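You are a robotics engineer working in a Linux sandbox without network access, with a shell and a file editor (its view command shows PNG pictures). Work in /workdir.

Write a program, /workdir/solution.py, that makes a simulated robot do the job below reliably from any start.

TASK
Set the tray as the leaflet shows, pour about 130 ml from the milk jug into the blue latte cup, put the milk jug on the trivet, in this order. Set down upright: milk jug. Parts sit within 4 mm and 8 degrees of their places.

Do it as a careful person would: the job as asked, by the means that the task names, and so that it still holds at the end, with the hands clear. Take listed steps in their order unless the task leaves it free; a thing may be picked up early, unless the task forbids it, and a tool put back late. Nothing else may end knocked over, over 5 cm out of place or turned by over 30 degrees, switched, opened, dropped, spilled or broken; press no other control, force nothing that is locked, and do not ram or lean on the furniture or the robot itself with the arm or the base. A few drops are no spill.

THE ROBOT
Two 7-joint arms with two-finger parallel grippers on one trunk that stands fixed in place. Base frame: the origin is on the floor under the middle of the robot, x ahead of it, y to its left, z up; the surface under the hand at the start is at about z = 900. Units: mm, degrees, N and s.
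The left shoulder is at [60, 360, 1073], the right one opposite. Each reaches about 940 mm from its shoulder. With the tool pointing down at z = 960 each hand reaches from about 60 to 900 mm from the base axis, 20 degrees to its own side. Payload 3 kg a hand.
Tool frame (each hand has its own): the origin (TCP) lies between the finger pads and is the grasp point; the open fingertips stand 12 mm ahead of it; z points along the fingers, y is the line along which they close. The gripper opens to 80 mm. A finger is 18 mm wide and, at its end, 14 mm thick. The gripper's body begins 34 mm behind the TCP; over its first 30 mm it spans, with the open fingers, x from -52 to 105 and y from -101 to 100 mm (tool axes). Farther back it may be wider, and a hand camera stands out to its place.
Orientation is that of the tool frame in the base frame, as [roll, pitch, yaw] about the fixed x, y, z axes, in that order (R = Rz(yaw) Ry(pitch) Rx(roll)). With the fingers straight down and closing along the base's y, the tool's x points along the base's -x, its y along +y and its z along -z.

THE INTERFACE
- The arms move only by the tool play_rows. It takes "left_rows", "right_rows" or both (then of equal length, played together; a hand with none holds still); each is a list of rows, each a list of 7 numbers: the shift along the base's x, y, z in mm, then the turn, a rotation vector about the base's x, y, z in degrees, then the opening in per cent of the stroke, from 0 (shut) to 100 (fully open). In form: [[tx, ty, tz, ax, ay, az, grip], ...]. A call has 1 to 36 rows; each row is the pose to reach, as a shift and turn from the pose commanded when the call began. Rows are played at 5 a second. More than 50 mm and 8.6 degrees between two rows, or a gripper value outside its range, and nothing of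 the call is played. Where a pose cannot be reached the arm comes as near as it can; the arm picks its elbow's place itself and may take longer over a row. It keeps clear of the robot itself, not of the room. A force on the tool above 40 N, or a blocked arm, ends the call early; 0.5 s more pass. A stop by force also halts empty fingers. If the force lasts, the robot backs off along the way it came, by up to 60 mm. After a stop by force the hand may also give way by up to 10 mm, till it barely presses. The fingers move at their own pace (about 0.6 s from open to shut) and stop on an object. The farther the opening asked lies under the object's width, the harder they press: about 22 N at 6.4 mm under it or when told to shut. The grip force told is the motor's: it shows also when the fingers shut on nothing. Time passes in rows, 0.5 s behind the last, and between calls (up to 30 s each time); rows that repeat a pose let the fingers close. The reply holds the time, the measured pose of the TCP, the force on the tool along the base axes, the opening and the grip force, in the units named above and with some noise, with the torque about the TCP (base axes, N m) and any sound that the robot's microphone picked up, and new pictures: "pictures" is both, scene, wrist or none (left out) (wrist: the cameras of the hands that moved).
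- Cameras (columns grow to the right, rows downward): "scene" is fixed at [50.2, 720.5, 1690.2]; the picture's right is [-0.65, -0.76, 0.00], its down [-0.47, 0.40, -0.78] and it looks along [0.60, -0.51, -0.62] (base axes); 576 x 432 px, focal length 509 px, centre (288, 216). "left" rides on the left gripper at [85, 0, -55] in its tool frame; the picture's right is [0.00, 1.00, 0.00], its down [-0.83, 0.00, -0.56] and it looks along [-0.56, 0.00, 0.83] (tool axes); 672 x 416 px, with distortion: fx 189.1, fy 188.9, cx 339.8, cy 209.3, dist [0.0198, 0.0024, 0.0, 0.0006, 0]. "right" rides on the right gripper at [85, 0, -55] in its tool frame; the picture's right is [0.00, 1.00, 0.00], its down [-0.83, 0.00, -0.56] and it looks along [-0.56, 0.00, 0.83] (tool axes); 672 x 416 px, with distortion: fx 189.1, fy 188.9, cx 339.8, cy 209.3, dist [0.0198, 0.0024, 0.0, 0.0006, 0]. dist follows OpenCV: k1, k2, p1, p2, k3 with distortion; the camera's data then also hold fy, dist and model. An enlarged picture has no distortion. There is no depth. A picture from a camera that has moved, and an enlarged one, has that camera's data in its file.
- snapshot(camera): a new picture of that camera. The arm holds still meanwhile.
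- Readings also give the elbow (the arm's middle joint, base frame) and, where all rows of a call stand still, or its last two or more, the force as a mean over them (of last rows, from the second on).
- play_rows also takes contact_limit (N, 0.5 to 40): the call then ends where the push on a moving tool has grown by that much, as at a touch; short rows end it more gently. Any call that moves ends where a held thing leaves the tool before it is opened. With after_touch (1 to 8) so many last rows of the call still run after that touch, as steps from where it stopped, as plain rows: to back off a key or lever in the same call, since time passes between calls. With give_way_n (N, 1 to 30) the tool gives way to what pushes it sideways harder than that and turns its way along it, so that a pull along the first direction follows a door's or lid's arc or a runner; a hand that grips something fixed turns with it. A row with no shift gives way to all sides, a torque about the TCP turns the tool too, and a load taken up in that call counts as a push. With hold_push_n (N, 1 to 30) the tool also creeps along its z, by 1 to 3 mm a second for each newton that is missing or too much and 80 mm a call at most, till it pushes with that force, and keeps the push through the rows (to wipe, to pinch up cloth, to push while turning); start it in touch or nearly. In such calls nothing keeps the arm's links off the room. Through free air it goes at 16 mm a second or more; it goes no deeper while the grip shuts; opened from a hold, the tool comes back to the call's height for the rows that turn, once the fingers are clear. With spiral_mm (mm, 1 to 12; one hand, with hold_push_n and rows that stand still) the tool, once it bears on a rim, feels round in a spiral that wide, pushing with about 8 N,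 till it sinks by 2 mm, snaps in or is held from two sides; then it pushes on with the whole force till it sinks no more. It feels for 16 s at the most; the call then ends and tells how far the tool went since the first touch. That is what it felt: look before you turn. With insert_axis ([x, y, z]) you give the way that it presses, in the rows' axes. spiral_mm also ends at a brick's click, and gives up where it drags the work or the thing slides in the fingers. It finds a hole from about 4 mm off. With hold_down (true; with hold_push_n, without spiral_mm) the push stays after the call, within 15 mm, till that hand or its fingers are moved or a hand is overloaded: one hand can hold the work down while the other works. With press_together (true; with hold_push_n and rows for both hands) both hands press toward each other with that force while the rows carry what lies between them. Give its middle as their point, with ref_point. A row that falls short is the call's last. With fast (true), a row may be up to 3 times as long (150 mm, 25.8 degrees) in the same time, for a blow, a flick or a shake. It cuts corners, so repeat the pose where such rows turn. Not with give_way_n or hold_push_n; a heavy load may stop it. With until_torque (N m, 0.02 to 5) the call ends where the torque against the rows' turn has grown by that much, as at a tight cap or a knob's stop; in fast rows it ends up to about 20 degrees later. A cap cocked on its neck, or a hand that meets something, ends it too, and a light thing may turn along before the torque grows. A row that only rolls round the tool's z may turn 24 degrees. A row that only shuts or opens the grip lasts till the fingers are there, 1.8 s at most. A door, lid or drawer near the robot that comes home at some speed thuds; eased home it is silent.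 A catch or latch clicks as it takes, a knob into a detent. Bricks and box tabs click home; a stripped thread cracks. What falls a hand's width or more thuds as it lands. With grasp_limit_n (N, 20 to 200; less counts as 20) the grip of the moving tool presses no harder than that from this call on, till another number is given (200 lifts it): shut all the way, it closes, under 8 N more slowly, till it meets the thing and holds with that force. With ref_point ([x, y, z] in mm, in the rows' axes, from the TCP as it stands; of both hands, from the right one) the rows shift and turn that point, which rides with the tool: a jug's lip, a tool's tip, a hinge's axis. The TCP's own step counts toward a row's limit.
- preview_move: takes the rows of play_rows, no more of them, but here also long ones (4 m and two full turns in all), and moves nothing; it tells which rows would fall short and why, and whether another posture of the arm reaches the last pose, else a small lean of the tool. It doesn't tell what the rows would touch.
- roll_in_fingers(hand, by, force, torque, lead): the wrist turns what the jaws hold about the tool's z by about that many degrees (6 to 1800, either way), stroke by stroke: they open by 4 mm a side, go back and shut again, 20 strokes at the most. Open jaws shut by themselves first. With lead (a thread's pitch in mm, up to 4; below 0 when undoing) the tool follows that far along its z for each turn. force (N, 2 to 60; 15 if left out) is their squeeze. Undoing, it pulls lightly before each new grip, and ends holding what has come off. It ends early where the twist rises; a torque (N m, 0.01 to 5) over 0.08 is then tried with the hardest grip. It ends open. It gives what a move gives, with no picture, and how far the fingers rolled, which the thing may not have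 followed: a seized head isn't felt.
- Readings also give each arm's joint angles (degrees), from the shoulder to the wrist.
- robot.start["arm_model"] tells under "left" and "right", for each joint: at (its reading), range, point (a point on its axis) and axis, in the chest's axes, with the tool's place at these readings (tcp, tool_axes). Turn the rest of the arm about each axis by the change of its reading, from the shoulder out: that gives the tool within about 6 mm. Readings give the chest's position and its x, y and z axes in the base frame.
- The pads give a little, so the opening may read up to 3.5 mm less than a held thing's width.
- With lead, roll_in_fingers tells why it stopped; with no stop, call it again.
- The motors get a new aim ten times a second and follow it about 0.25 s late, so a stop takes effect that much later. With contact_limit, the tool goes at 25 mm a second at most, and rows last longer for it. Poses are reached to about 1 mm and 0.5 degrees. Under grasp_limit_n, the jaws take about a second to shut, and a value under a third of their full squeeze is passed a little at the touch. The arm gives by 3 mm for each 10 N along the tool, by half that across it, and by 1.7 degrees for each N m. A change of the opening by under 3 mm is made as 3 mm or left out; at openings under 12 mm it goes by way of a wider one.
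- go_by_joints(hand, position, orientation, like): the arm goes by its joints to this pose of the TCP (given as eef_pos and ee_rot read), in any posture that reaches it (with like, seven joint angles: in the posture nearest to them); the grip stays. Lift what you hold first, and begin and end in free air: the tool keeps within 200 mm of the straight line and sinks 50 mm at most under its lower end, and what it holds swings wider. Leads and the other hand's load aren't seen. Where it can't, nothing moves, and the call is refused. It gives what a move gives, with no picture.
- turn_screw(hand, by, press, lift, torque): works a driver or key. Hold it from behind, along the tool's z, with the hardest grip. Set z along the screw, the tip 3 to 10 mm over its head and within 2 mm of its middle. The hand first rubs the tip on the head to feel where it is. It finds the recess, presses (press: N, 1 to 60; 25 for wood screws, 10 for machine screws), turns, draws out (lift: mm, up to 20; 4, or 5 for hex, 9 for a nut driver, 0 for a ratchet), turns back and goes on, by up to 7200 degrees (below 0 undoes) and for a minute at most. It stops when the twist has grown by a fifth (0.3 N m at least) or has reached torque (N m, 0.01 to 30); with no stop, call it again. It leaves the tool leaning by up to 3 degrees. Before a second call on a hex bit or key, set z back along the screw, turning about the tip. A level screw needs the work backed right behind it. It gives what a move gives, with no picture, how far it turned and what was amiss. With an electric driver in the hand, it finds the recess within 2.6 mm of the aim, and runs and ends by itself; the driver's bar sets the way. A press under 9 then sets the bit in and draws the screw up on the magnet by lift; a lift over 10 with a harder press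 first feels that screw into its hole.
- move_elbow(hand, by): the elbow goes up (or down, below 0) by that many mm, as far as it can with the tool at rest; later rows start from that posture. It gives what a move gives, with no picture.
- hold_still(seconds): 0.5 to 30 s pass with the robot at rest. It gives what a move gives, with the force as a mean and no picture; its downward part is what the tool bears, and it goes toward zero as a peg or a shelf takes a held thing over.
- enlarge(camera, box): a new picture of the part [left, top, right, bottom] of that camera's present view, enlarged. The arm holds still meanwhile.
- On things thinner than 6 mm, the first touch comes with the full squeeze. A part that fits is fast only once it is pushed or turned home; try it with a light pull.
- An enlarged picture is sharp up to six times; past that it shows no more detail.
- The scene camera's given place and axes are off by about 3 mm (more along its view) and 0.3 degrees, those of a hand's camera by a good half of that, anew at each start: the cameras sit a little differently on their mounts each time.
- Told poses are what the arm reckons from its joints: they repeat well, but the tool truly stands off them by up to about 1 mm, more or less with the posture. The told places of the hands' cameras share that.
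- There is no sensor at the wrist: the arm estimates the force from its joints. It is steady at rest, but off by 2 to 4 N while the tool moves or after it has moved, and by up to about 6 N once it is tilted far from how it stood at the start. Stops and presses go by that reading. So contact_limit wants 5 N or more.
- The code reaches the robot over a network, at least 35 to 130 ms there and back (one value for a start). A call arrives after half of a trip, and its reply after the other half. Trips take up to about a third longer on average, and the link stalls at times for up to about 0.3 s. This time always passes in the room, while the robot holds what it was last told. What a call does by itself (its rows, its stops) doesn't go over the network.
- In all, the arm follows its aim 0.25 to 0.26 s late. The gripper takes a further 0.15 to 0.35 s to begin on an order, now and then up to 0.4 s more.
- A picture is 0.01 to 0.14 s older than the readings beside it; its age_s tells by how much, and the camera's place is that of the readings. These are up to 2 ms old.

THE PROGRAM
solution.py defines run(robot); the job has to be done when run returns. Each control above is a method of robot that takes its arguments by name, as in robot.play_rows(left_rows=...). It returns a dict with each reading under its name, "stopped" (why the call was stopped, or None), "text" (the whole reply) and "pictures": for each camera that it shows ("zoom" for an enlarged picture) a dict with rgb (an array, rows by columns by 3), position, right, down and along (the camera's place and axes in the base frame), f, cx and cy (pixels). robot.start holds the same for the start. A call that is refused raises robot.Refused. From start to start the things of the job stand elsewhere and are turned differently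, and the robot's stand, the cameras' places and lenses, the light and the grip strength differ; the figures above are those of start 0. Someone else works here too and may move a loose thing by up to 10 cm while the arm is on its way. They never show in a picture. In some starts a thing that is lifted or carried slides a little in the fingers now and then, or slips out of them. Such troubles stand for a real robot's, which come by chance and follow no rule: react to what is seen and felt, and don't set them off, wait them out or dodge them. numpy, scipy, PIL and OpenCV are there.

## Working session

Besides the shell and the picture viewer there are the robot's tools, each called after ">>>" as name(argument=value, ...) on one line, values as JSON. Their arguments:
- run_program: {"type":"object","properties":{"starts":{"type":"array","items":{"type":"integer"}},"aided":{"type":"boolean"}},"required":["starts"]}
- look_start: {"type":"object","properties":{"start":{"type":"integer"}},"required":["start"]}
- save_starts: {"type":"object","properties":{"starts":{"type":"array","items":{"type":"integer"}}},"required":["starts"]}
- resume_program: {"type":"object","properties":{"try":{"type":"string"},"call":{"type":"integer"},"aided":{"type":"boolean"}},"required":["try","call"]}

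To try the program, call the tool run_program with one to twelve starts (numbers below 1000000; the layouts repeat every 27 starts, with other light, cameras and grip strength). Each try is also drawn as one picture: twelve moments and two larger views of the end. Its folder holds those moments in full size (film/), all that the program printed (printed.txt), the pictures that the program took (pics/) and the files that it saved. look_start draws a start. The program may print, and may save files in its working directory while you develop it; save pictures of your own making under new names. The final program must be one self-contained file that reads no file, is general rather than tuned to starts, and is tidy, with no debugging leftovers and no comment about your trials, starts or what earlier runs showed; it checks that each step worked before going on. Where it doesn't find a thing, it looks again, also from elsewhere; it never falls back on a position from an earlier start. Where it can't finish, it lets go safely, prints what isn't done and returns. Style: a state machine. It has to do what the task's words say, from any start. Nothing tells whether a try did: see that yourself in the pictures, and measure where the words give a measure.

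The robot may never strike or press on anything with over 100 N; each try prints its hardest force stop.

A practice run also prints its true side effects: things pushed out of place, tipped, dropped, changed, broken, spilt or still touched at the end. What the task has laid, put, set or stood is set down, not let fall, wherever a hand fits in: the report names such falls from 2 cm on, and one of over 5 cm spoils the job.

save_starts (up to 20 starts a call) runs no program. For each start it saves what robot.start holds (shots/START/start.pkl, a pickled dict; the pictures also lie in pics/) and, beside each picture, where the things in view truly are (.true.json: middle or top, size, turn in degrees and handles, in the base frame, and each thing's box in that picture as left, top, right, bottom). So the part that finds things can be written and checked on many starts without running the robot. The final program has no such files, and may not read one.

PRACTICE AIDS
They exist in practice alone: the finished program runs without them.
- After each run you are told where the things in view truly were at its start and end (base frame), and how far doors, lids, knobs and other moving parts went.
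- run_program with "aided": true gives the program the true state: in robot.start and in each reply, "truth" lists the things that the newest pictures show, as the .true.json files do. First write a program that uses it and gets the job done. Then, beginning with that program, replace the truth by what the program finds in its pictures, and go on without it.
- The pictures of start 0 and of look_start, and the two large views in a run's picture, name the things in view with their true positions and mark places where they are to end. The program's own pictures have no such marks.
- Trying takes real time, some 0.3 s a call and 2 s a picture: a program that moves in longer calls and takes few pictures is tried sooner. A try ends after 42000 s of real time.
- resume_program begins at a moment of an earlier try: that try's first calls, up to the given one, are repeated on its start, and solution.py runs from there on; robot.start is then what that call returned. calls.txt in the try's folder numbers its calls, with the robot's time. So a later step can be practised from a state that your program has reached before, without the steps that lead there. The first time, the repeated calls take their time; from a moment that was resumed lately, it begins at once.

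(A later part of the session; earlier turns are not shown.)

```bash
cd /workdir && cat src/70_errands.py
```

```text
# ---------------------------------------------------------------- moving things

GENTLE_GRIP, FIRM_GRIP = 20, 200


class Errand:
    """Takes a thing from where it is to its place. A grasp is the pose of the tool in the thing's frame."""

    stops = (45, 15)                # how far short of the grasp the hand stops to look
    rise = 25                       # how high the thing is lifted, and hovers over its place
    sink = 0.5                      # how far below its place it is lowered, if it touches nothing
    pace = 0.8
    is_bulky = False                # whether it takes both cameras to tell how the thing lies in the hand
    leeway = (3.0, 3.5, 5.0, 5.0)   # as Room.offset, for the thing to count as in its place

    def __init__(self, name, scout, grasps, dislike, opening, widths):
        self.name, self.scout, self.room = name, scout, scout.room
        self.grasps, self.dislike, self.opening, self.widths = grasps, dislike, opening, widths
        self.base, _, period = PLACES.get(name, (None, None, 360))
        self.ground = TRAY if self.base in PLACES else self.base
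        self.spins = np.arange(0.0, 360, period or 20)
        self.arm = self.grasp = self.spin = self.origin = self.lifted = None
        self.engaged = self.shut = self.helped = False
        self.slack = 0.0    # how far the hand may reach into the things' margins

    # The poses of the tool. Those at the pick and at the landing also take stacks of grasps.

    def resting_pose(self):
        """The thing's pose, stood upright where its slant is no more than the pictures' noise."""
        pose, middle = self.room.pose(self.name), LOOKS[self.name].middle
        return upright(pose @ frame(middle)) @ frame(-middle) if tilt_of(pose) < 8 else pose

    def targets(self, spins):
        return self.room.goal(self.name) @ rz(spins)

    def pick(self, pose, grasp):
        return pose @ grasp

    def lift(self, pose, grasp):
        return [shift(z=self.rise) @ pose @ grasp]

    def landing(self, target, grasp):
        """As low as the fingers can go without meeting what the thing goes on."""
        lowest = apply(target @ grasp, hand_skin(self.widths[1]))[..., 2].min(-1)
        return shift(z=np.maximum(self.room.top(self.base) + 1 - lowest, 0)) @ target @ grasp

    def hover(self, target, grasp):
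        return shift(z=self.rise) @ self.landing(target, grasp)

    def grip(self):
        """The grasp as it has turned out."""
        return inverse(self.arm.in_hand)

    # Planning

    def load(self):
        return [self.name, *self.room.riders(self.name)]

    def awkwardness(self, tools, opening):
        """Grows as the hand comes close to things and as its camera sinks; infinite where it doesn't fit."""
        skin = apply(tools, hand_skin(opening))
        gap, lowest = clearance(self.room.solids(self.load())[1:], skin), skin[..., 2].min(-1)
        cost = (0.6 / (1 + np.abs(gap)) + 0.4 * np.maximum(BOARD_TOP + 1.5 - lowest, 0)
                + 1.5 * np.maximum(-tools[:, 2, 0], 0))
        return np.where((gap > -self.slack) & (lowest > COUNTER_TOP + 1), cost, np.inf)

    def options(self, arm, dislike):
        """The arm's best grasps, each with its cost and the target that suits it best."""
        rate, targets = arm.kinematics.rate, self.targets(self.spins)
        picks = self.pick(self.resting_pose(), self.grasps)
        costs = dislike + self.awkwardness(picks, self.opening)
        costs = costs + 0.5 * self.awkwardness(picks @ shift(z=-self.stops[0]), self.opening)
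        free = cheapest(costs, 400)
        if len(free) == 0:
            return []
        strain, joints = rate(arm.joints, picks[free])
        costs = costs[free] + strain
        best = cheapest(costs, 900 // len(targets))
        if len(best) == 0:
            return []
        which, target = [g.astype(int) for g in grid(best, range(len(targets)))]
        grasps = self.grasps[free[which]]
        landings = self.landing(targets[target], grasps)
        costs = costs[which] + self.awkwardness(landings, self.widths[1] + 8)
        costs = (costs + rate(joints[which], landings, inverse(grasps))[0]).reshape(len(best), -1)
        return [(costs[i].min(), arm, self.grasps[free[best[i]]], targets[np.argmin(costs[i])])
                for i in cheapest(costs.min(1), 30)]

    def is_feasible(self, arm, grasp, target):
        """Whether there are free ways to the thing and on to its place."""
        pose = self.resting_pose()
        pick, lift = self.pick(pose, grasp), self.lift(pose, grasp)
        stance = Stance(arm.kinematics, arm.joints, arm.pose, self.opening)
        way = stance.route(pick @ shift(z=-self.stops[0]), self.room.solids())
        if way is None:
            return False
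        joints, strain = stance.along([*way, pick, *lift])
        loaded = Stance(arm.kinematics, joints[-1], lift[-1], self.widths[1], self.name, inverse(grasp))
        way = loaded.route(self.hover(target, grasp), self.room.solids(self.load())) if np.isfinite(strain) else None
        return way is not None and np.isfinite(loaded.along([*way, self.landing(target, grasp)])[1])

    def arms(self):
        return self.room.arms

    def plan(self, setbacks):
        """Chooses the arm and the grasp; after setbacks, not the same again. Returns whether there is one."""
        dislike = self.dislike + 0.15 * setbacks * np.random.default_rng(setbacks).random(len(self.grasps))
        options = [option for arm in self.arms() for option in self.options(arm, dislike)]
        for _, arm, grasp, target in sorted(options, key=lambda option: option[0]):
            if self.is_feasible(arm, grasp, target):
                self.arm, self.grasp = arm, grasp
                return True
        return False

    # Doing

    def make_room(self):
        self.helped = False
        self.room.park(self.room.other(self.arm))

    def call_helper(self):
        """Brings up the other hand, so that its camera looks on."""
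        if not self.helped:
            self.helped = True
            self.scout.station(place_of(self.room.goal(self.name)), 150, vec(VIEWPOINTS[0][0]))

    def look_at(self, name):
        return self.scout.track(name, self.room.arms if self.helped else [self.arm])

    def watch(self, name, expected):
        """Returns whether a thing shows; raises if it has moved, unless it was missed there before and yet found."""
        seen = self.look_at(name)
        if seen is False and not self.scout.letdowns_at(name, expected):
            raise Lost(name)
        if not near(self.room.pose(name), expected, 14, 25):
            raise Moved(name)
        return bool(seen)

    def free_pick(self):
        """The pick by the newest look at the thing, provided that the hand still fits in there."""
        pick = self.pick(self.resting_pose(), self.grasp)
        if clearance(self.room.solids(self.load())[1:], apply(pick, hand_skin(self.opening))) < -2:
            raise Trouble(f"the {self.name} leaves no room for that grasp")
        return pick

    def approach(self):
        """Brings the open hand up to the thing, looking at it on the way."""
        arm, planned = self.arm, self.resting_pose()
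        arm.asked_opening = self.opening
        way = arm.stance.route(self.pick(planned, self.grasp) @ shift(z=-self.stops[0]), self.room.obstacles(arm))
        if way is None:
            raise Trouble(f"there is no way to the {self.name}")
        far = np.flatnonzero(length(place_of(way) - place_of(way[-1])) > 90)
        if len(far):
            arm.follow(way[:far[-1] + 1])
            self.watch(self.name, planned)
            way = way[far[-1] + 1:]
        arm.follow(way, 0.7)
        seen = self.watch(self.name, planned)
        for stop in self.stops[1:]:
            pick, self.engaged = self.free_pick(), True
            arm.settle_at(pick @ shift(z=-stop))
            seen |= self.watch(self.name, planned)
        if not seen:
            raise Lost(self.name)

    def squeeze(self):
        self.arm.set_opening(0, 5, grasp_limit_n=FIRM_GRIP)

    def close(self):
        arm, pick = self.arm, self.free_pick()
        self.engaged = True
        arm.settle_at(pick @ shift(z=-self.stops[-1]))
        arm.follow(pick, 0.4, touch=8)
        if not near(arm.pose, pick, 3, 4):
            raise Trouble(f"the fingers met something beside the {self.name}")
        self.shut = True
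        self.squeeze()
        if not self.feels_held():
            raise Lost(self.name)
        arm.held, arm.in_hand = self.name, inverse(arm.pose) @ pick @ inverse(self.grasp)

    def take(self):
        self.origin = self.resting_pose()
        self.close()
        self.arm.follow(self.lift(self.origin, self.grasp), self.pace / 3)
        self.lifted, self.engaged = self.arm.pose, False
        self.make_sure()

    def feels_held(self):
        return self.widths[0] <= self.arm.opening <= self.widths[1]

    def holds(self):
        """Whether the thing is in the fingers; notes how it lies there. A thin one has to be seen."""
        if not self.feels_held():
            return False
        seen = self.look_at(self.name)
        planned, actual = [vec(length(p[:2]), p[2]) for p in (place_of(self.grasp), place_of(self.grip()))]
        return self.widths[0] > 0 or bool(seen and length(actual - planned) < 14)

    def make_sure(self):
        if not self.holds():
            raise Trouble(f"the {self.name} is not in the fingers")

    def way_on(self):
        """The way that brings the thing over its place."""
        arm, grip, targets = self.arm, self.grip(), self.targets(self.spins)
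        landings = self.landing(targets, grip)
        costs = np.minimum(self.awkwardness(landings, self.widths[1] + 8), 10)
        for i in cheapest(costs + arm.kinematics.rate(arm.joints, landings, arm.in_hand)[0], 5):
            way = arm.stance.route(self.hover(targets[i], grip), self.room.obstacles(arm))
            if way is not None:
                self.spin = self.spins[i]
                return way
        raise Trouble(f"there is no way to the place of the {self.name}")

    def carry(self):
        self.arm.follow(self.way_on(), self.pace)

    def aim(self):
        """Looks at the load and at its place, and lines them up."""
        expected = {name: self.room.pose(name) for name in (self.ground, self.base)}
        if self.is_bulky:
            self.call_helper()
        for _ in range(3):
            if not any([self.watch(name, pose) for name, pose in expected.items()]) and not self.helped:
                self.call_helper()
                continue
            self.make_sure()
            hover = self.hover(self.targets(self.spin), self.grip())
            if near(self.arm.pose, hover, 7, 7):
                return
            self.arm.settle_at(hover, self.pace / 2)

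    def lower(self):
        """Lowers the thing into its place. Returns whether it got all the way down."""
        landing = self.landing(self.targets(self.spin), self.grip())
        self.arm.settle_at(shift(z=10) @ landing, self.pace / 2)
        self.arm.follow(shift(z=-self.sink) @ landing, 0.25, touch=6)
        return place_of(self.arm.pose)[2] < place_of(landing)[2] + 3

    def set_down(self):
        for tries_left in (2, 1, 0):
            self.aim()
            self.engaged = True
            if self.lower() or not tries_left:
                break
            self.arm.follow(shift(z=self.rise) @ self.arm.pose, self.pace / 2)
            self.engaged = False
            self.call_helper()
        self.release(self.targets(self.spin))

    def open_fingers(self):
        self.arm.set_opening(max(self.arm.opening + 10, min(self.opening, 20)), 3)

    def release(self, pose):
        """Opens the hand and draws it back, leaving the thing at that pose."""
        if self.arm.held:
            self.arm.held, self.arm.in_hand, self.room.poses[self.name] = None, EMPTY, pose
        if self.shut:
            self.shut = False
            self.open_fingers()
        if self.engaged:
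            self.engaged = False
            self.arm.follow(self.arm.pose @ shift(z=-self.stops[0]), 0.4)

    def withdraw(self):
        """Takes the load back over the place that it came from."""
        if self.lifted is not None:
            self.make_room()
            self.room.move(self.arm, [self.hover(self.origin, self.grip()), self.lifted], self.pace)

    def put_back(self):
        """Sets the load down where it came from, or failing that where it is."""
        self.withdraw()
        height = apply(self.arm.pose, self.arm.stance.skin)[:, 2].min() - COUNTER_TOP
        self.engaged = True
        self.arm.follow(shift(z=-height - 2) @ self.arm.pose, 0.25, touch=6)
        self.release(self.room.pose(self.name))

    def is_in_place(self, lenience=1.0):
        return bool((self.room.offset(self.name) <= lenience * vec(self.leeway)).all())

    def check(self):
        """Looks whether the thing sits in its place; if in doubt, once more from above."""
        if all(self.look_at(name) for name in (self.ground, self.name)) and self.is_in_place():
            return True
        self.scout.review([self.ground, self.name])
        return self.is_in_place()


def across(heights, spins, leans, back=FINGERTIP, x=0.0):
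    """Grasps from above that span a thing, and how much each is to be avoided."""
    z, spin, lean = grid(heights, spins, leans)
    return shift(x, 0, z) @ hand_axes(spin, lean) @ shift(z=-back), np.abs(lean) / 100 + np.abs(z - heights[0]) / 12


class BrittleErrand(Errand):
    """Jaws that are told to shut overshoot their limit, so they are sent only a little under the thing's width."""

    def squeeze(self):
        for opening in (self.widths[0], self.widths[0] - 3):
            self.arm.set_opening(opening, 4, grasp_limit_n=GENTLE_GRIP)
            if self.arm.reading("grip_force") > 4:
                break

    def feels_held(self):
        return super().feels_held() and self.arm.reading("grip_force") > 2


class BiscuitErrand(BrittleErrand):
    """The biscuit settles in its dish by itself, and its dome tells little of its tilt."""

    leeway = (5.0, 6.0, 0.0, 25.0)


class SugarErrand(BrittleErrand):
    def grip(self):
        """The pads turn the lump square to themselves."""
        grasp = inverse(self.arm.in_hand)
        return rz(-wrapped(bearing(grasp[:3, 1]), 90)) @ grasp


class SaucerErrand(Errand):
    """The saucer is too wide to span, so it is pinched by its sloping rim.

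    The hand can't lie as flat as that slope near the counter. It wedges the rim between its fingers, tips the saucer
    up on the far edge of its foot, and sets it down the same way.
    """

    stops = (45, 20)
    rise, pace, is_bulky = 36, 0.6, True
    leeway = (3.0, 3.5, 0.0, 3.0)
    SLOPE, LEG = 73, 65

    def __init__(self, scout):
        spin, roll = grid(ALL_ROUND, (90, -90))
        super().__init__(SAUCER, scout, rz(spin) @ shift(-70, 0, 19.5) @ hand_axes(0, self.SLOPE, roll), 0, 21, (0, 12))

    def tipped(self, pose, grasp, tip, hand_tilt, forward=0.0):
        """The tool's pose with the saucer tipped by that angle, and the rim wedged as far as the hand's tilt needs."""
        spin = rz(bearing(-place_of(grasp)))
        grasp = inverse(spin) @ grasp
        wedge = max(0, self.SLOPE - hand_tilt - tip)
        bite = 13 + 70 + grasp[..., :1, 3]
        gape = bite * np.sin(np.radians(wedge)) + 3 * np.cos(np.radians(wedge)) - 3
        upward = np.sign(grasp[..., 2:3, 1]) * grasp[..., :3, 1]
        wedged = about(at(grasp, z=13) + 1.5 * upward, ry(wedge)) @ frame(-gape / 2 * upward) @ grasp
        return pose @ spin @ shift(x=forward) @ about((30, 0, 0), ry(tip)) @ wedged

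    def pick(self, pose, grasp):
        return self.tipped(pose, grasp, 0, 26)

    def lift(self, pose, grasp):
        path = [self.tipped(pose, grasp, *step) for step in ((7, 33), (14, 40), (22, 46))]
        return path + [self.hover(pose, grasp)]

    def landing(self, target, grasp):
        return self.tipped(target, grasp, 2, 28, 3.2)

    def hover(self, target, grasp):
        """The higher, the more the saucer sags."""
        tool = self.tipped(target, grasp, 22, 51)
        if not self.room.holder(SAUCER):
            return shift(z=self.rise) @ tool
        rim = apply(tool @ self.arm.in_hand, level(oval(70), 18))
        return shift(z=self.rise + max(place_of(target)[2] - rim[:, 2].min(), 0)) @ tool

    def grip(self):
        """The grasp without the saucer's sag, which goes as soon as it touches down."""
        grasp = inverse(self.arm.in_hand)
        axis = unit(np.cross(grasp[:3, 2], UP))
        return about(at(grasp, z=10), turn(axis * (self.SLOPE - tilt_of(grasp @ EMPTY)))) @ grasp

    def take(self):
        """A saucer that sags from the first would drop on the way, so it goes back."""
        super().take()
        self.engaged = not near(inverse(self.arm.in_hand), self.grip(), 8, 7)
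        if self.engaged:
            raise Trouble("the saucer sags in the fingers")

    def carry(self):
        """Goes by short legs with a look after each, since a saucer that sags would plough the tray along."""
        arm, way, planned = self.arm, self.way_on(), self.arm.in_hand
        while len(way):
            count = max(1, np.cumprod(length(place_of(way) - place_of(arm.pose)) < self.LEG).sum())
            arm.follow(way[:count], self.pace)
            way = way[count:]
            self.make_sure()
            if not near(arm.in_hand, planned, 8, 6):
                raise Trouble("the saucer has shifted in the fingers")

    def lower(self):
        """The foot's far edge goes into the recess first and slides on to its wall."""
        target, grip = self.targets(self.spin), self.grip()
        self.arm.settle_at(shift(z=10) @ self.tipped(target, grip, 20, 48, -3), 0.3)
        path = [self.tipped(target, grip, *step) for step in ((17, 46, -3), (11, 40, 2.4))]
        self.arm.follow(path + [self.landing(target, grip)], 0.15)
        return True

    def open_fingers(self):
        for opening in (14, 19, 24):
            self.arm.set_opening(opening)

    def plan(self, setbacks):
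        return not self.room.riders(SAUCER) and super().plan(setbacks)


class CupErrand(Errand):
    """The cup would sag on its handle, so it is pinched by its rim."""

    stops = (32,)
    rise, sink, pace, is_bulky = 20, 3.0, 0.5, True

    def __init__(self, scout):
        spin, lean, roll = grid(range(35, 330, 10), (0, 12, -12, 24, -24, 36, -36), (0, 180))
        grasps = rz(spin) @ shift(47.2, 0, 58) @ ry(10) @ hand_axes(90, lean, roll) @ shift(z=-PAD_MIDDLE)
        super().__init__(CUP, scout, grasps, np.abs(lean) / 100, 26, (1, 10))


class JugErrand(Errand):
    """The right hand pinches the jug's flat handle from the side, so that it can pour by rolling."""

    stops = (45, 28)
    rise, sink, pace = 20, 3.0, 0.45
    leeway = (9.0, 5.0, 0.0, 6.0)
    HANDLE_BEARING = 182.0

    def __init__(self, scout):
        grasps = shift(75, 0, 87) @ hand_axes(-90, vec([88]), 180) @ shift(z=-9)
        super().__init__(JUG, scout, grasps, 0, 16, (1.5, 8))

    @classmethod
    def is_ready(cls, room, to_pour=True):
        return abs(wrapped(yaw_of(room.pose(JUG)) - cls.HANDLE_BEARING)) < (15 if to_pour else 40)

    def arms(self):
        return self.room.arms[1:]

    def look_at(self, name):
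        """The jug hides the trivet from its own hand. The helper's errors are the same for both, and cancel."""
        return self.scout.track(name, [self.room.other(self.arm) if self.helped else self.arm])

    def approach(self):
        """A high elbow leaves the wrist the most room to roll."""
        super().approach()
        self.arm.raise_elbow()
        self.watch(JUG, self.room.pose(JUG))

    def open_fingers(self):
        """The inner finger sinks, so that it doesn't drag the handle along by its top."""
        super().open_fingers()
        self.arm.follow(shift(z=-10) @ self.arm.pose, 0.25)


class Shifting(Errand):
    """Makes a thing ready for a later step, without lifting it."""

    stops = (35,)

    def lift(self, pose, grasp):
        return glide(pose, self.targets(self.spins)[0], 12) @ grasp

    def landing(self, target, grasp):
        return target @ grasp

    def hover(self, target, grasp):
        return target @ grasp

    def set_down(self):
        self.release(self.room.pose(self.name))


class JugTurning(Shifting):
    """Turns the jug where it stands, by the top of its handle, till the right hand can take it."""

    def __init__(self, scout):
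        lean, roll = grid((-20, 0, 20, 40), (0, 180))
        grasps = shift(64, 0, 101) @ hand_axes(180, lean, roll) @ shift(z=-PAD_MIDDLE)
        super().__init__(JUG, scout, grasps, np.abs(lean) / 200, 40, (13, 22))
        self.spins = vec([JugErrand.HANDLE_BEARING])

    def targets(self, spins):
        return frame(place_of(self.room.pose(JUG))) @ rz(spins)

    def take(self):
        self.close()

    def carry(self):
        self.arm.follow(self.lift(self.room.pose(JUG), self.grip()), 0.5)

    def check(self):
        return self.watch(JUG, self.room.pose(JUG)) and JugErrand.is_ready(self.room)


class TrivetSliding(Shifting):
    """On crumbs the trivet rocks and wanders. The fingertips draw it off them, far enough to shed those that it
    drags along, and part of the way back."""

    LEAST, CLEAR, BACK, PRESS = 44.0, 92.0, 32.0, 3.5

    def __init__(self, scout, crumbs):
        x, lean, spin, roll = grid((0, -34), (0, 15, 30, 42, 54), range(0, 360, 30), (0, 180))
        grasps = shift(x, 0, 8 + 9 * np.sin(np.radians(lean))) @ hand_axes(spin, lean, roll) @ shift(z=-FINGERTIP)
        is_low = apply(grasps, HAND_BODY)[..., 2].min(1) < 20
        super().__init__(TRIVET, scout, grasps, np.where(is_low, np.inf, lean / 100 - x / 200), 24, (24, 24))
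        self.away, self.way = place_of(self.resting_pose()) - crumbs, None
        self.out = max(self.LEAST, self.CLEAR - length(self.away)) + self.BACK

    def plan(self, setbacks):
        """Tries the ways that lead from the crumbs, first those with room for the trivet and not out of reach."""
        turns = np.arange(-48, 49, 12)
        ways = place_of(rz(bearing(self.away) + turns) @ shift(x=1))
        ends = place_of(self.room.poses[TRIVET]) + self.out * ways + 8 * UP
        lack = np.maximum(60 - clearance(self.room.solids([TRIVET])[1:], ends[:, None]), 0)
        for self.way in ways[np.argsort(np.abs(turns) + 2 * lack + 30 * np.maximum(ways[:, 0], 0))[:6]]:
            if super().plan(setbacks):
                return True
        return False

    def resting_pose(self):
        pose = upright(self.room.poses[TRIVET])
        return shift(z=COUNTER_TOP - pose[2, 3]) @ pose

    def targets(self, spins):
        return frame(self.out * self.way) @ self.resting_pose() @ rz(spins)

    def take(self):
        pick, self.engaged = self.free_pick(), True
        self.arm.settle_at(shift(z=10) @ pick)
        self.arm.follow(shift(z=-self.PRESS) @ pick, 0.15)

    def carry(self):
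        shifts = frame(np.outer((self.out, self.out - self.BACK), self.way))
        self.arm.follow(shifts @ self.arm.pose, 0.15)
        self.room.poses[TRIVET] = shifts[-1] @ self.resting_pose()

    def check(self):
        expected = self.room.pose(TRIVET)
        self.scout.review([TRIVET])
        return near(self.room.pose(TRIVET), expected, 12, 180)


def errand_for(name, scout):
    if name == SAUCER:
        return SaucerErrand(scout)
    if name == CUP:
        return CupErrand(scout)
    if name == JUG:
        return JugErrand(scout)
    leans = (0, 12, -12, 24, -24, 36, -36)
    grasps, opening, widths = {
        BISCUIT_DISH: (across((22, 25), ALL_ROUND, leans, PAD_MIDDLE), 72, (52, 60)),
        SUGAR_DISH: (across((19, 22), ALL_ROUND, leans, PAD_MIDDLE), 62, (42, 50)),
        BISCUIT: (across((3, 4.5, 6), range(0, 360, 5), (*leans, 48, -48)), 48, (29.4, 36)),
        SUGAR: (across((9, 12), range(0, 360, 90), leans), 30, (12.5, 18)),
        SPOON: (across((2, 4), (0, 180), leans[:3], x=3), 26, (5, 12)),
    }[name]
    return {BISCUIT: BiscuitErrand, SUGAR: SugarErrand}.get(name, Errand)(name, scout, *grasps, opening, widths)
```

```bash
cd /workdir && cat src/90_service.py src/60_scout.py
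```

```text
# ---------------------------------------------------------------- the job

SURVEY, INSPECTION = "survey", "inspection"
PATIENCE = 11


class Service:
    """The job as a state machine: each state is a method that returns the next state."""

    def __init__(self, robot):
        link = Link(robot)
        self.room = Room([Arm(link, side) for side in ("left", "right")])
        self.scout = Scout(self.room)
        self.pourer = Pourer(self.scout)
        self.step, self.errand = SURVEY, None
        self.done, self.given_up, self.lost = set(), set(), []
        self.setbacks = dict.fromkeys([SURVEY, INSPECTION, TRIVET, *PLACES], 0)
        self.bumped = self.stuck = False

    def run(self):
        state = self.choose_step
        while state:
            try:
                state = state()
            except (Trouble, ArithmeticError, LookupError, ValueError) as trouble:
                state = self.take_setback(trouble)
        self.report()

    def choose_step(self):
        """The first step that is neither done nor given up. The tray is inspected before the pour and at the end."""
        self.errand = None
        steps = [SURVEY, *[name for name in PLACES if name != JUG], TRIVET, JUG]
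        steps.insert(len(steps) - (JUG not in self.done), INSPECTION)
        self.step = next((step for step in steps if step not in self.done | self.given_up), None)
        if self.step is None or SURVEY in self.given_up:
            return self.finish
        if self.step not in PLACES:
            return {SURVEY: self.survey, TRIVET: self.look_for_crumbs, INSPECTION: self.inspect}[self.step]
        needed = CUP if self.step == JUG else PLACES[self.step][0]
        if needed in PLACES and self.room.offset(needed)[0] > 12:
            self.given_up.add(self.step)
            return self.choose_step
        must_turn = self.step == JUG and not JugErrand.is_ready(self.room, not self.pourer.is_done)
        self.errand = JugTurning(self.scout) if must_turn else errand_for(self.step, self.scout)
        return self.plan

    def survey(self):
        self.scout.survey()
        self.done.add(SURVEY)
        return self.choose_step

    def look_for_crumbs(self):
        self.scout.review([TRIVET])
        crumbs = None if self.room.riders(TRIVET) else self.scout.crumbs()
        if crumbs is None:
            self.done.add(TRIVET)
            return self.choose_step
        self.errand = TrivetSliding(self.scout, crumbs)
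        return self.plan

    def plan(self):
        if not self.errand.plan(self.setbacks[self.step]):
            for arm in self.room.arms:
                self.room.park(arm)
            self.errand.slack = 1.8
            if not self.errand.plan(self.setbacks[self.step]):
                self.lost.append(self.step)
                raise Trouble(f"there is no way to take the {self.step}")
        return self.approach

    def must_pour(self):
        return isinstance(self.errand, JugErrand) and not self.pourer.is_done

    def is_loaded(self):
        return any(arm.held for arm in self.room.arms)

    def approach(self):
        if self.must_pour():
            self.pourer.post_watcher()
        else:
            self.errand.make_room()
        self.errand.approach()
        return self.take

    def take(self):
        self.errand.take()
        return self.pour if self.must_pour() else self.carry

    def pour(self):
        self.pourer.come_up()
        self.errand.make_sure()
        self.pourer.pour()
        if not self.pourer.is_done:
            raise Trouble(f"only {self.pourer.milk:.0f} ml are in the cup")
        self.errand.make_room()
        self.errand.make_sure()
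        return self.carry

    def carry(self):
        self.errand.carry()
        return self.set_down

    def set_down(self):
        self.errand.set_down()
        return self.check

    def check(self):
        if not self.errand.check():
            raise Trouble(f"the {self.step} doesn't sit right")
        if not isinstance(self.errand, JugTurning):
            self.done.add(self.step)
            self.done.discard(INSPECTION)
        return self.choose_step

    def inspect(self):
        """Looks over what has been placed; what has since left its place is to be done again."""
        placed = [name for name in PLACES if name in self.done]
        self.scout.review([TRAY] + [name for name in placed if name != JUG])
        if JUG in placed:
            self.scout.review([TRIVET, JUG])
        self.done -= {name for name in placed if not errand_for(name, self.scout).is_in_place(2.0)}
        self.done.add(INSPECTION)
        return self.choose_step

    def take_setback(self, trouble):
        print(f"{self.step or 'end'}: {trouble}")
        if self.step is None:
            return None
        self.setbacks[self.step] += 1
        self.bumped |= isinstance(trouble, Stopped)
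        self.stuck |= isinstance(trouble, Stuck)
        if isinstance(trouble, Lost):
            self.lost.append(trouble.name)
        if isinstance(trouble, Moved) and trouble.name == TRIVET:
            self.done.discard(TRIVET)
        return self.recover if self.setbacks[self.step] < 2 * PATIENCE else self.finish

    def recover(self):
        """Gets the hand into a safe state: clear of the things, or with its load securely held."""
        errand, worn_out = self.errand, self.setbacks[self.step] >= PATIENCE
        needs_hand = self.step == JUG and TRIVET not in self.done | self.given_up
        if errand and errand.arm:
            if errand.arm.held and not errand.holds():
                self.lost.append(errand.name)
                self.bumped = False
            elif errand.arm.held and not (worn_out or needs_hand or errand.engaged):
                return self.search
            elif errand.arm.held:
                errand.put_back()
                self.lost.append(errand.name)
            errand.release(self.room.pose(errand.name))
        if worn_out:
            self.given_up.add(self.step)
            self.lost.clear()
        return self.search

    def search(self):
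        """Frees an arm that is stuck and finds again what is missing; after a bump, looks everything over."""
        if self.stuck:
            self.stuck = False
            self.room.untangle()
        if self.bumped and SURVEY in self.done:
            self.bumped = False
            for name in [name for name in self.room.poses if not self.room.holder(name) and name not in self.lost]:
                self.scout.review([name])
        if self.lost and self.is_loaded():
            self.errand.withdraw()
        while self.lost:
            self.scout.find_again(self.lost[0])
            self.lost = [name for name in self.lost if name != self.lost[0]]
        if not self.is_loaded():
            return self.choose_step
        if self.must_pour():
            self.pourer.post_watcher()
            return self.pour
        self.errand.make_room()
        return self.carry

    def finish(self):
        self.step = None
        if self.is_loaded():
            self.errand.put_back()
        for arm in self.room.arms:
            self.room.park(arm)
        for arm in self.room.arms:
            self.room.move(arm, [arm.home])

    def report(self):
        undone = [f"the {name} is not in its place" for name in PLACES if name not in self.done]
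        if not self.pourer.is_done:
            undone.append("the milk is not poured")
        print("Not done: " + "; ".join(undone) if undone else f"Done, with {self.pourer.milk:.0f} ml of milk.")


def run(robot):
    Service(robot).run()
# ---------------------------------------------------------------- finding things

# Where the left camera stands, from what it looks at (the right one opposite), and how much wider it then searches.
VIEWPOINTS = [((-140, 195, 420), 1.0), ((-40, 170, 340), 1.4), ((-270, 190, 330), 1.9)]
LOOKOUTS = {"left": shift(400, 300, 1290) @ EMPTY, "right": shift(400, -120, 1290) @ EMPTY}
SHOWS_WELL = 0.4


class Scout:
    """Finds the things with the cameras on the hands, and keeps the room up to date."""

    def __init__(self, room):
        self.room, self.arms = room, room.arms
        self.letdowns, self.specks = [], np.zeros((0, 3))

    def survey(self):
        """Finds the tray, then what stands behind it, then what lies to its right."""
        room = self.room
        counter = np.stack(grid(range(300, 830, 8), range(-160, 500, 8), (COUNTER_TOP,)), -1)
        for arm in self.arms:
            arm.asked_opening = FULL_OPENING
            room.move(arm, [LOOKOUTS[arm.side]])
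        for arm in self.arms:
            arm.camera.calibrate(counter, counter[(counter[:, 0] > 480) & (counter[:, 1] < 420)])
        if not self.spot(TRAY, self.views(counter, self.arms), counter.mean(0), 400):
            self.find([TRAY], counter.mean(0), 300)
        tray = place_of(room.poses[TRAY])
        self.find([CUP, JUG, MACHINE], tray + (170, -10, 0), 190, stand_off=(-70, -30, 0))
        self.track(TRAY, self.arms)
        self.find([SAUCER, BISCUIT_DISH, SUGAR_DISH, SPOON, BISCUIT, SUGAR], tray + (30, -370, 9), 230)
        self.find([TRIVET], tray + (280, -270, 0), 150, stand_off=(-150, 0, 0))

    def post(self, arm, eye, points):
        """Brings a hand's camera near the eye, to look at the points. Returns whether it got there."""
        other = self.room.other(arm)
        stands = arm.camera.stands(eye, points, self.room.obstacles(arm), other.blinds() if other.held else [])
        return self.room.move(arm, stands[:6])

    def station(self, middle, half, eye):
        """Posts the free hands on both sides of a square, first the one that has to give way."""
        leftward = middle[1] > np.mean([place_of(arm.pose)[1] for arm in self.arms])
        for arm in self.arms if leftward else self.arms[::-1]:
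            if not arm.held:
                side = 1 if arm.side == "left" else -1
                self.post(arm, middle + eye * (1, side, 1), square(middle, min(half, 170)))

    def views(self, points, arms):
        return [arm.camera.view(points, self.room.other(arm).blinds()) for arm in arms if arm.camera.faces(points)]

    def close_ups(self, name, pose, arms):
        skin = np.concatenate([solid.skin(30) for solid in SHAPES[name]])
        return self.views(apply(pose, skin + 14 * unit(skin - LOOKS[name].middle)), arms)

    def blinds(self, name):
        """What may hide the thing."""
        return self.room.things([name, PLACES.get(name, (None,))[0]])

    def find(self, names, middle, half, stand_off=(0, 0, 0)):
        """Searches for things round the middle; those that don't show, further out and from elsewhere."""
        for eye, growth in VIEWPOINTS:
            self.station(middle + stand_off, half, vec(eye))
            reach = half * growth
            count = int(np.ceil(2 * reach / max(260, 7 * min(LOOKS[name].size for name in names))))
            steps = reach * ((2 * np.arange(count) + 1) / count - 1)
            views = [view for x, y in zip(*grid(steps, steps))
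                     for view in self.views(square(middle + (x, y, 15), reach / count + 15), self.arms)]
            names = [name for name in names if not (
                self.spot_machine(growth) if name == MACHINE else self.spot(name, views, middle, reach))]
            if not names:
                return
        raise Missing(f"can't find the {' or the '.join(names)}")

    def find_again(self, name):
        """Searches for a thing that is no longer where it was: near there, and then all over the counter."""
        poses = self.room.poses
        self.letdowns.append((name, at(poses[name], *LOOKS[name].middle)))
        height = UP * (COUNTER_TOP if name in (TRAY, TRIVET, CUP, JUG) else BOARD_TOP)
        try:
            self.find([name], place_of(poses[name]) * (1, 1, 0) + height, 130)
        except Missing:
            self.find([name], place_of(poses[TRAY]) * (1, 1, 0) + (30, -250, 0) + height, 280)

    def letdowns_at(self, name, pose):
        """How often the thing has been missed at that place."""
        middle = at(pose, *LOOKS[name].middle)
        return sum(what == name and length(where - middle) < 10 for what, where in self.letdowns)

    def review(self, names):
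        """Looks at things that stand together from above, and searches for those that have gone."""
        places = np.array([place_of(self.room.poses[name]) for name in names])
        self.station((places.min(0) + places.max(0)) / 2, 150, vec(VIEWPOINTS[0][0]))
        for name in names:
            is_covered = name == TRIVET and self.room.riders(name)
            if self.track(name, self.arms) is False and not is_covered:
                self.find_again(name)

    def credit(self, name, pose):
        """How likely it is that the thing lies there, for all else that is known."""
        room, middle = self.room, at(pose, *LOOKS[name].middle)[None]
        is_sunk = middle[0, 2] < COUNTER_TOP + (-3 if name == TRIVET else 3)
        if is_sunk or room.machine is not None and clearance(room.furniture()[:4], middle) < -10:
            return 0.0
        credit = 0.93 ** self.letdowns_at(name, pose)
        if name in PLACES and PLACES[name][0] in room.poses and length(place_of(pose - room.goal(name))) > 12:
            others = room.things([name, *room.riders(name)])
            credit *= 0.7 if clearance(others, place_of(pose)[None] + 3 * UP) < -0.5 else 1.0
        return credit

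    def spot(self, name, views, middle, half):
        """Looks for the thing in the views, then closely at the likeliest places. Returns whether it is there."""
        look = LOOKS[name]
        found = [(merit * self.credit(name, pose), pose) for pose, merit in search(look, views, middle, half)]
        found.sort(key=lambda pair: -pair[0])
        best, most = None, SHOWS_WELL
        for merit, pose in found[:3]:
            if merit > max(0.25, 0.8 * found[0][0]):
                close_ups = self.close_ups(name, pose, self.arms)
                starts = jitter(pose, look, np.minimum(look.freedom[:3], 1.5), np.minimum(look.freedom[3:], 6), 20)
                pose, close_merit = identify(look, starts, close_ups, 2.0, self.blinds(name) if name == TRAY else ())
                merit = (merit + 2 * close_merit * self.credit(name, pose)) / 3
                if merit > most:
                    best, most = pose, merit
        if best is not None:
            self.room.note(name, face_up(best) if name == SUGAR else best)
        return best is not None

    def spot_machine(self, growth):
        """Looks for the machine's drip tray behind the tray, the cup and the jug."""
        room, look = self.room, LOOKS[MACHINE]
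        behind = {TRAY: (305, 108, 0), CUP: (120, 56, 0), JUG: (133, 180, 0)}
        guess = np.median([place_of(room.poses[name]) + behind[name] for name in behind if name in room.poses], 0)
        guess[2], reach = COUNTER_TOP, 42 * growth
        views = self.views(guess + np.stack(grid((-120, 50), (-230, 140), (0, 70)), -1), self.arms)
        starts = frame(guess) @ shift(*grid(np.arange(-reach, reach, 7), np.arange(-reach, reach, 10)))
        best = max(fit(look, starts, views, 3, vec(20, 20, 1.5, 0.1, 0.1, 1), room.things()),
                   key=lambda match: match.share - length(place_of(match.pose) - guess) / 600)
        if best.share > SHOWS_WELL:
            room.machine = best.pose
        return best.share > SHOWS_WELL

    def track(self, name, arms, views=None):
        """Looks whether a thing is about where it is believed to be, and notes where just.

        Returns whether it is, or None if too little of it is in sight to tell.
        """
        look, belief, blinds, holder = LOOKS[name], self.room.pose(name), self.blinds(name), self.room.holder(name)
        views = [view for view in views or self.close_ups(name, belief, arms) if look.in_sight(belief, view, blinds)]
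        if not views:
            return None
        loose = bool(look.lean or holder)
        sway = 5 if loose and look.bulk is None else 0.4
        close = vec(6, 6, 4 if name == SPOON else 1.2, sway, sway, 6 if loose else 3)
        far = vec(24, 24, look.freedom[2], *close[3:] * (3 if loose else (1, 1, 4)))
        drift = len(views) > 1
        starts = jitter(belief, look, close[:3] / 3.5, close[3:] / 2)
        match = best_fit(look, starts, views, 2.0, close, blinds, drift, belief)
        if holder and look.size < 40:
            still = fit(look, belief[None], views, 1.0, close / 3, blinds, drift)[0]
            match = match if match.evidence > still.evidence + 0.06 else still
        starts = jitter(belief, look, far[:3] / 3.5, far[3:] / 2, 36)
        starts = np.concatenate([starts, match.pose @ rz(vec(look.spins))])
        if holder and name == SAUCER:
            starts = np.concatenate([starts, sags(belief, look, at(holder.pose, z=10))])
        rival = best_fit(look, starts, views, 3.5, far, blinds, drift)
        pose, share, _ = rival if rival.evidence > match.evidence + 0.05 else match
        if share < SHOWS_WELL:
            return False
        if len(look.spins) == 1:
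            pose = pose @ rz(-lean_and_spin(inverse(belief) @ pose)[1])
        self.room.note(name, face_up(pose) if name == SUGAR and not holder else pose)
        return True

    def crumbs(self):
        """The middle of the dark specks at the trivet's rim, or of those that it has come to cover, or None."""
        outward = place_of(rz(np.arange(0, 360, 0.5)) @ shift(x=1))
        middle = place_of(self.room.poses[TRIVET]) * (1, 1, 0) + (COUNTER_TOP + 1.5) * UP
        points = middle + np.arange(58, 64)[:, None, None] * outward
        blinds, specks = self.room.things(), np.zeros(points.shape[:2], bool)
        for view in self.views(points[-1], self.arms):
            light = view.sample(view.project(points), 0.7).sum(-1)
            specks |= (light < 0.7 * grey_closing(light, (1, 21), mode="wrap")) & view.shows(points, blinds)
        if specks.sum() > 24:
            self.specks = points[specks]
        close = self.specks[length(self.specks - middle) < 66]
        return close.mean(0) if len(close) else None
```

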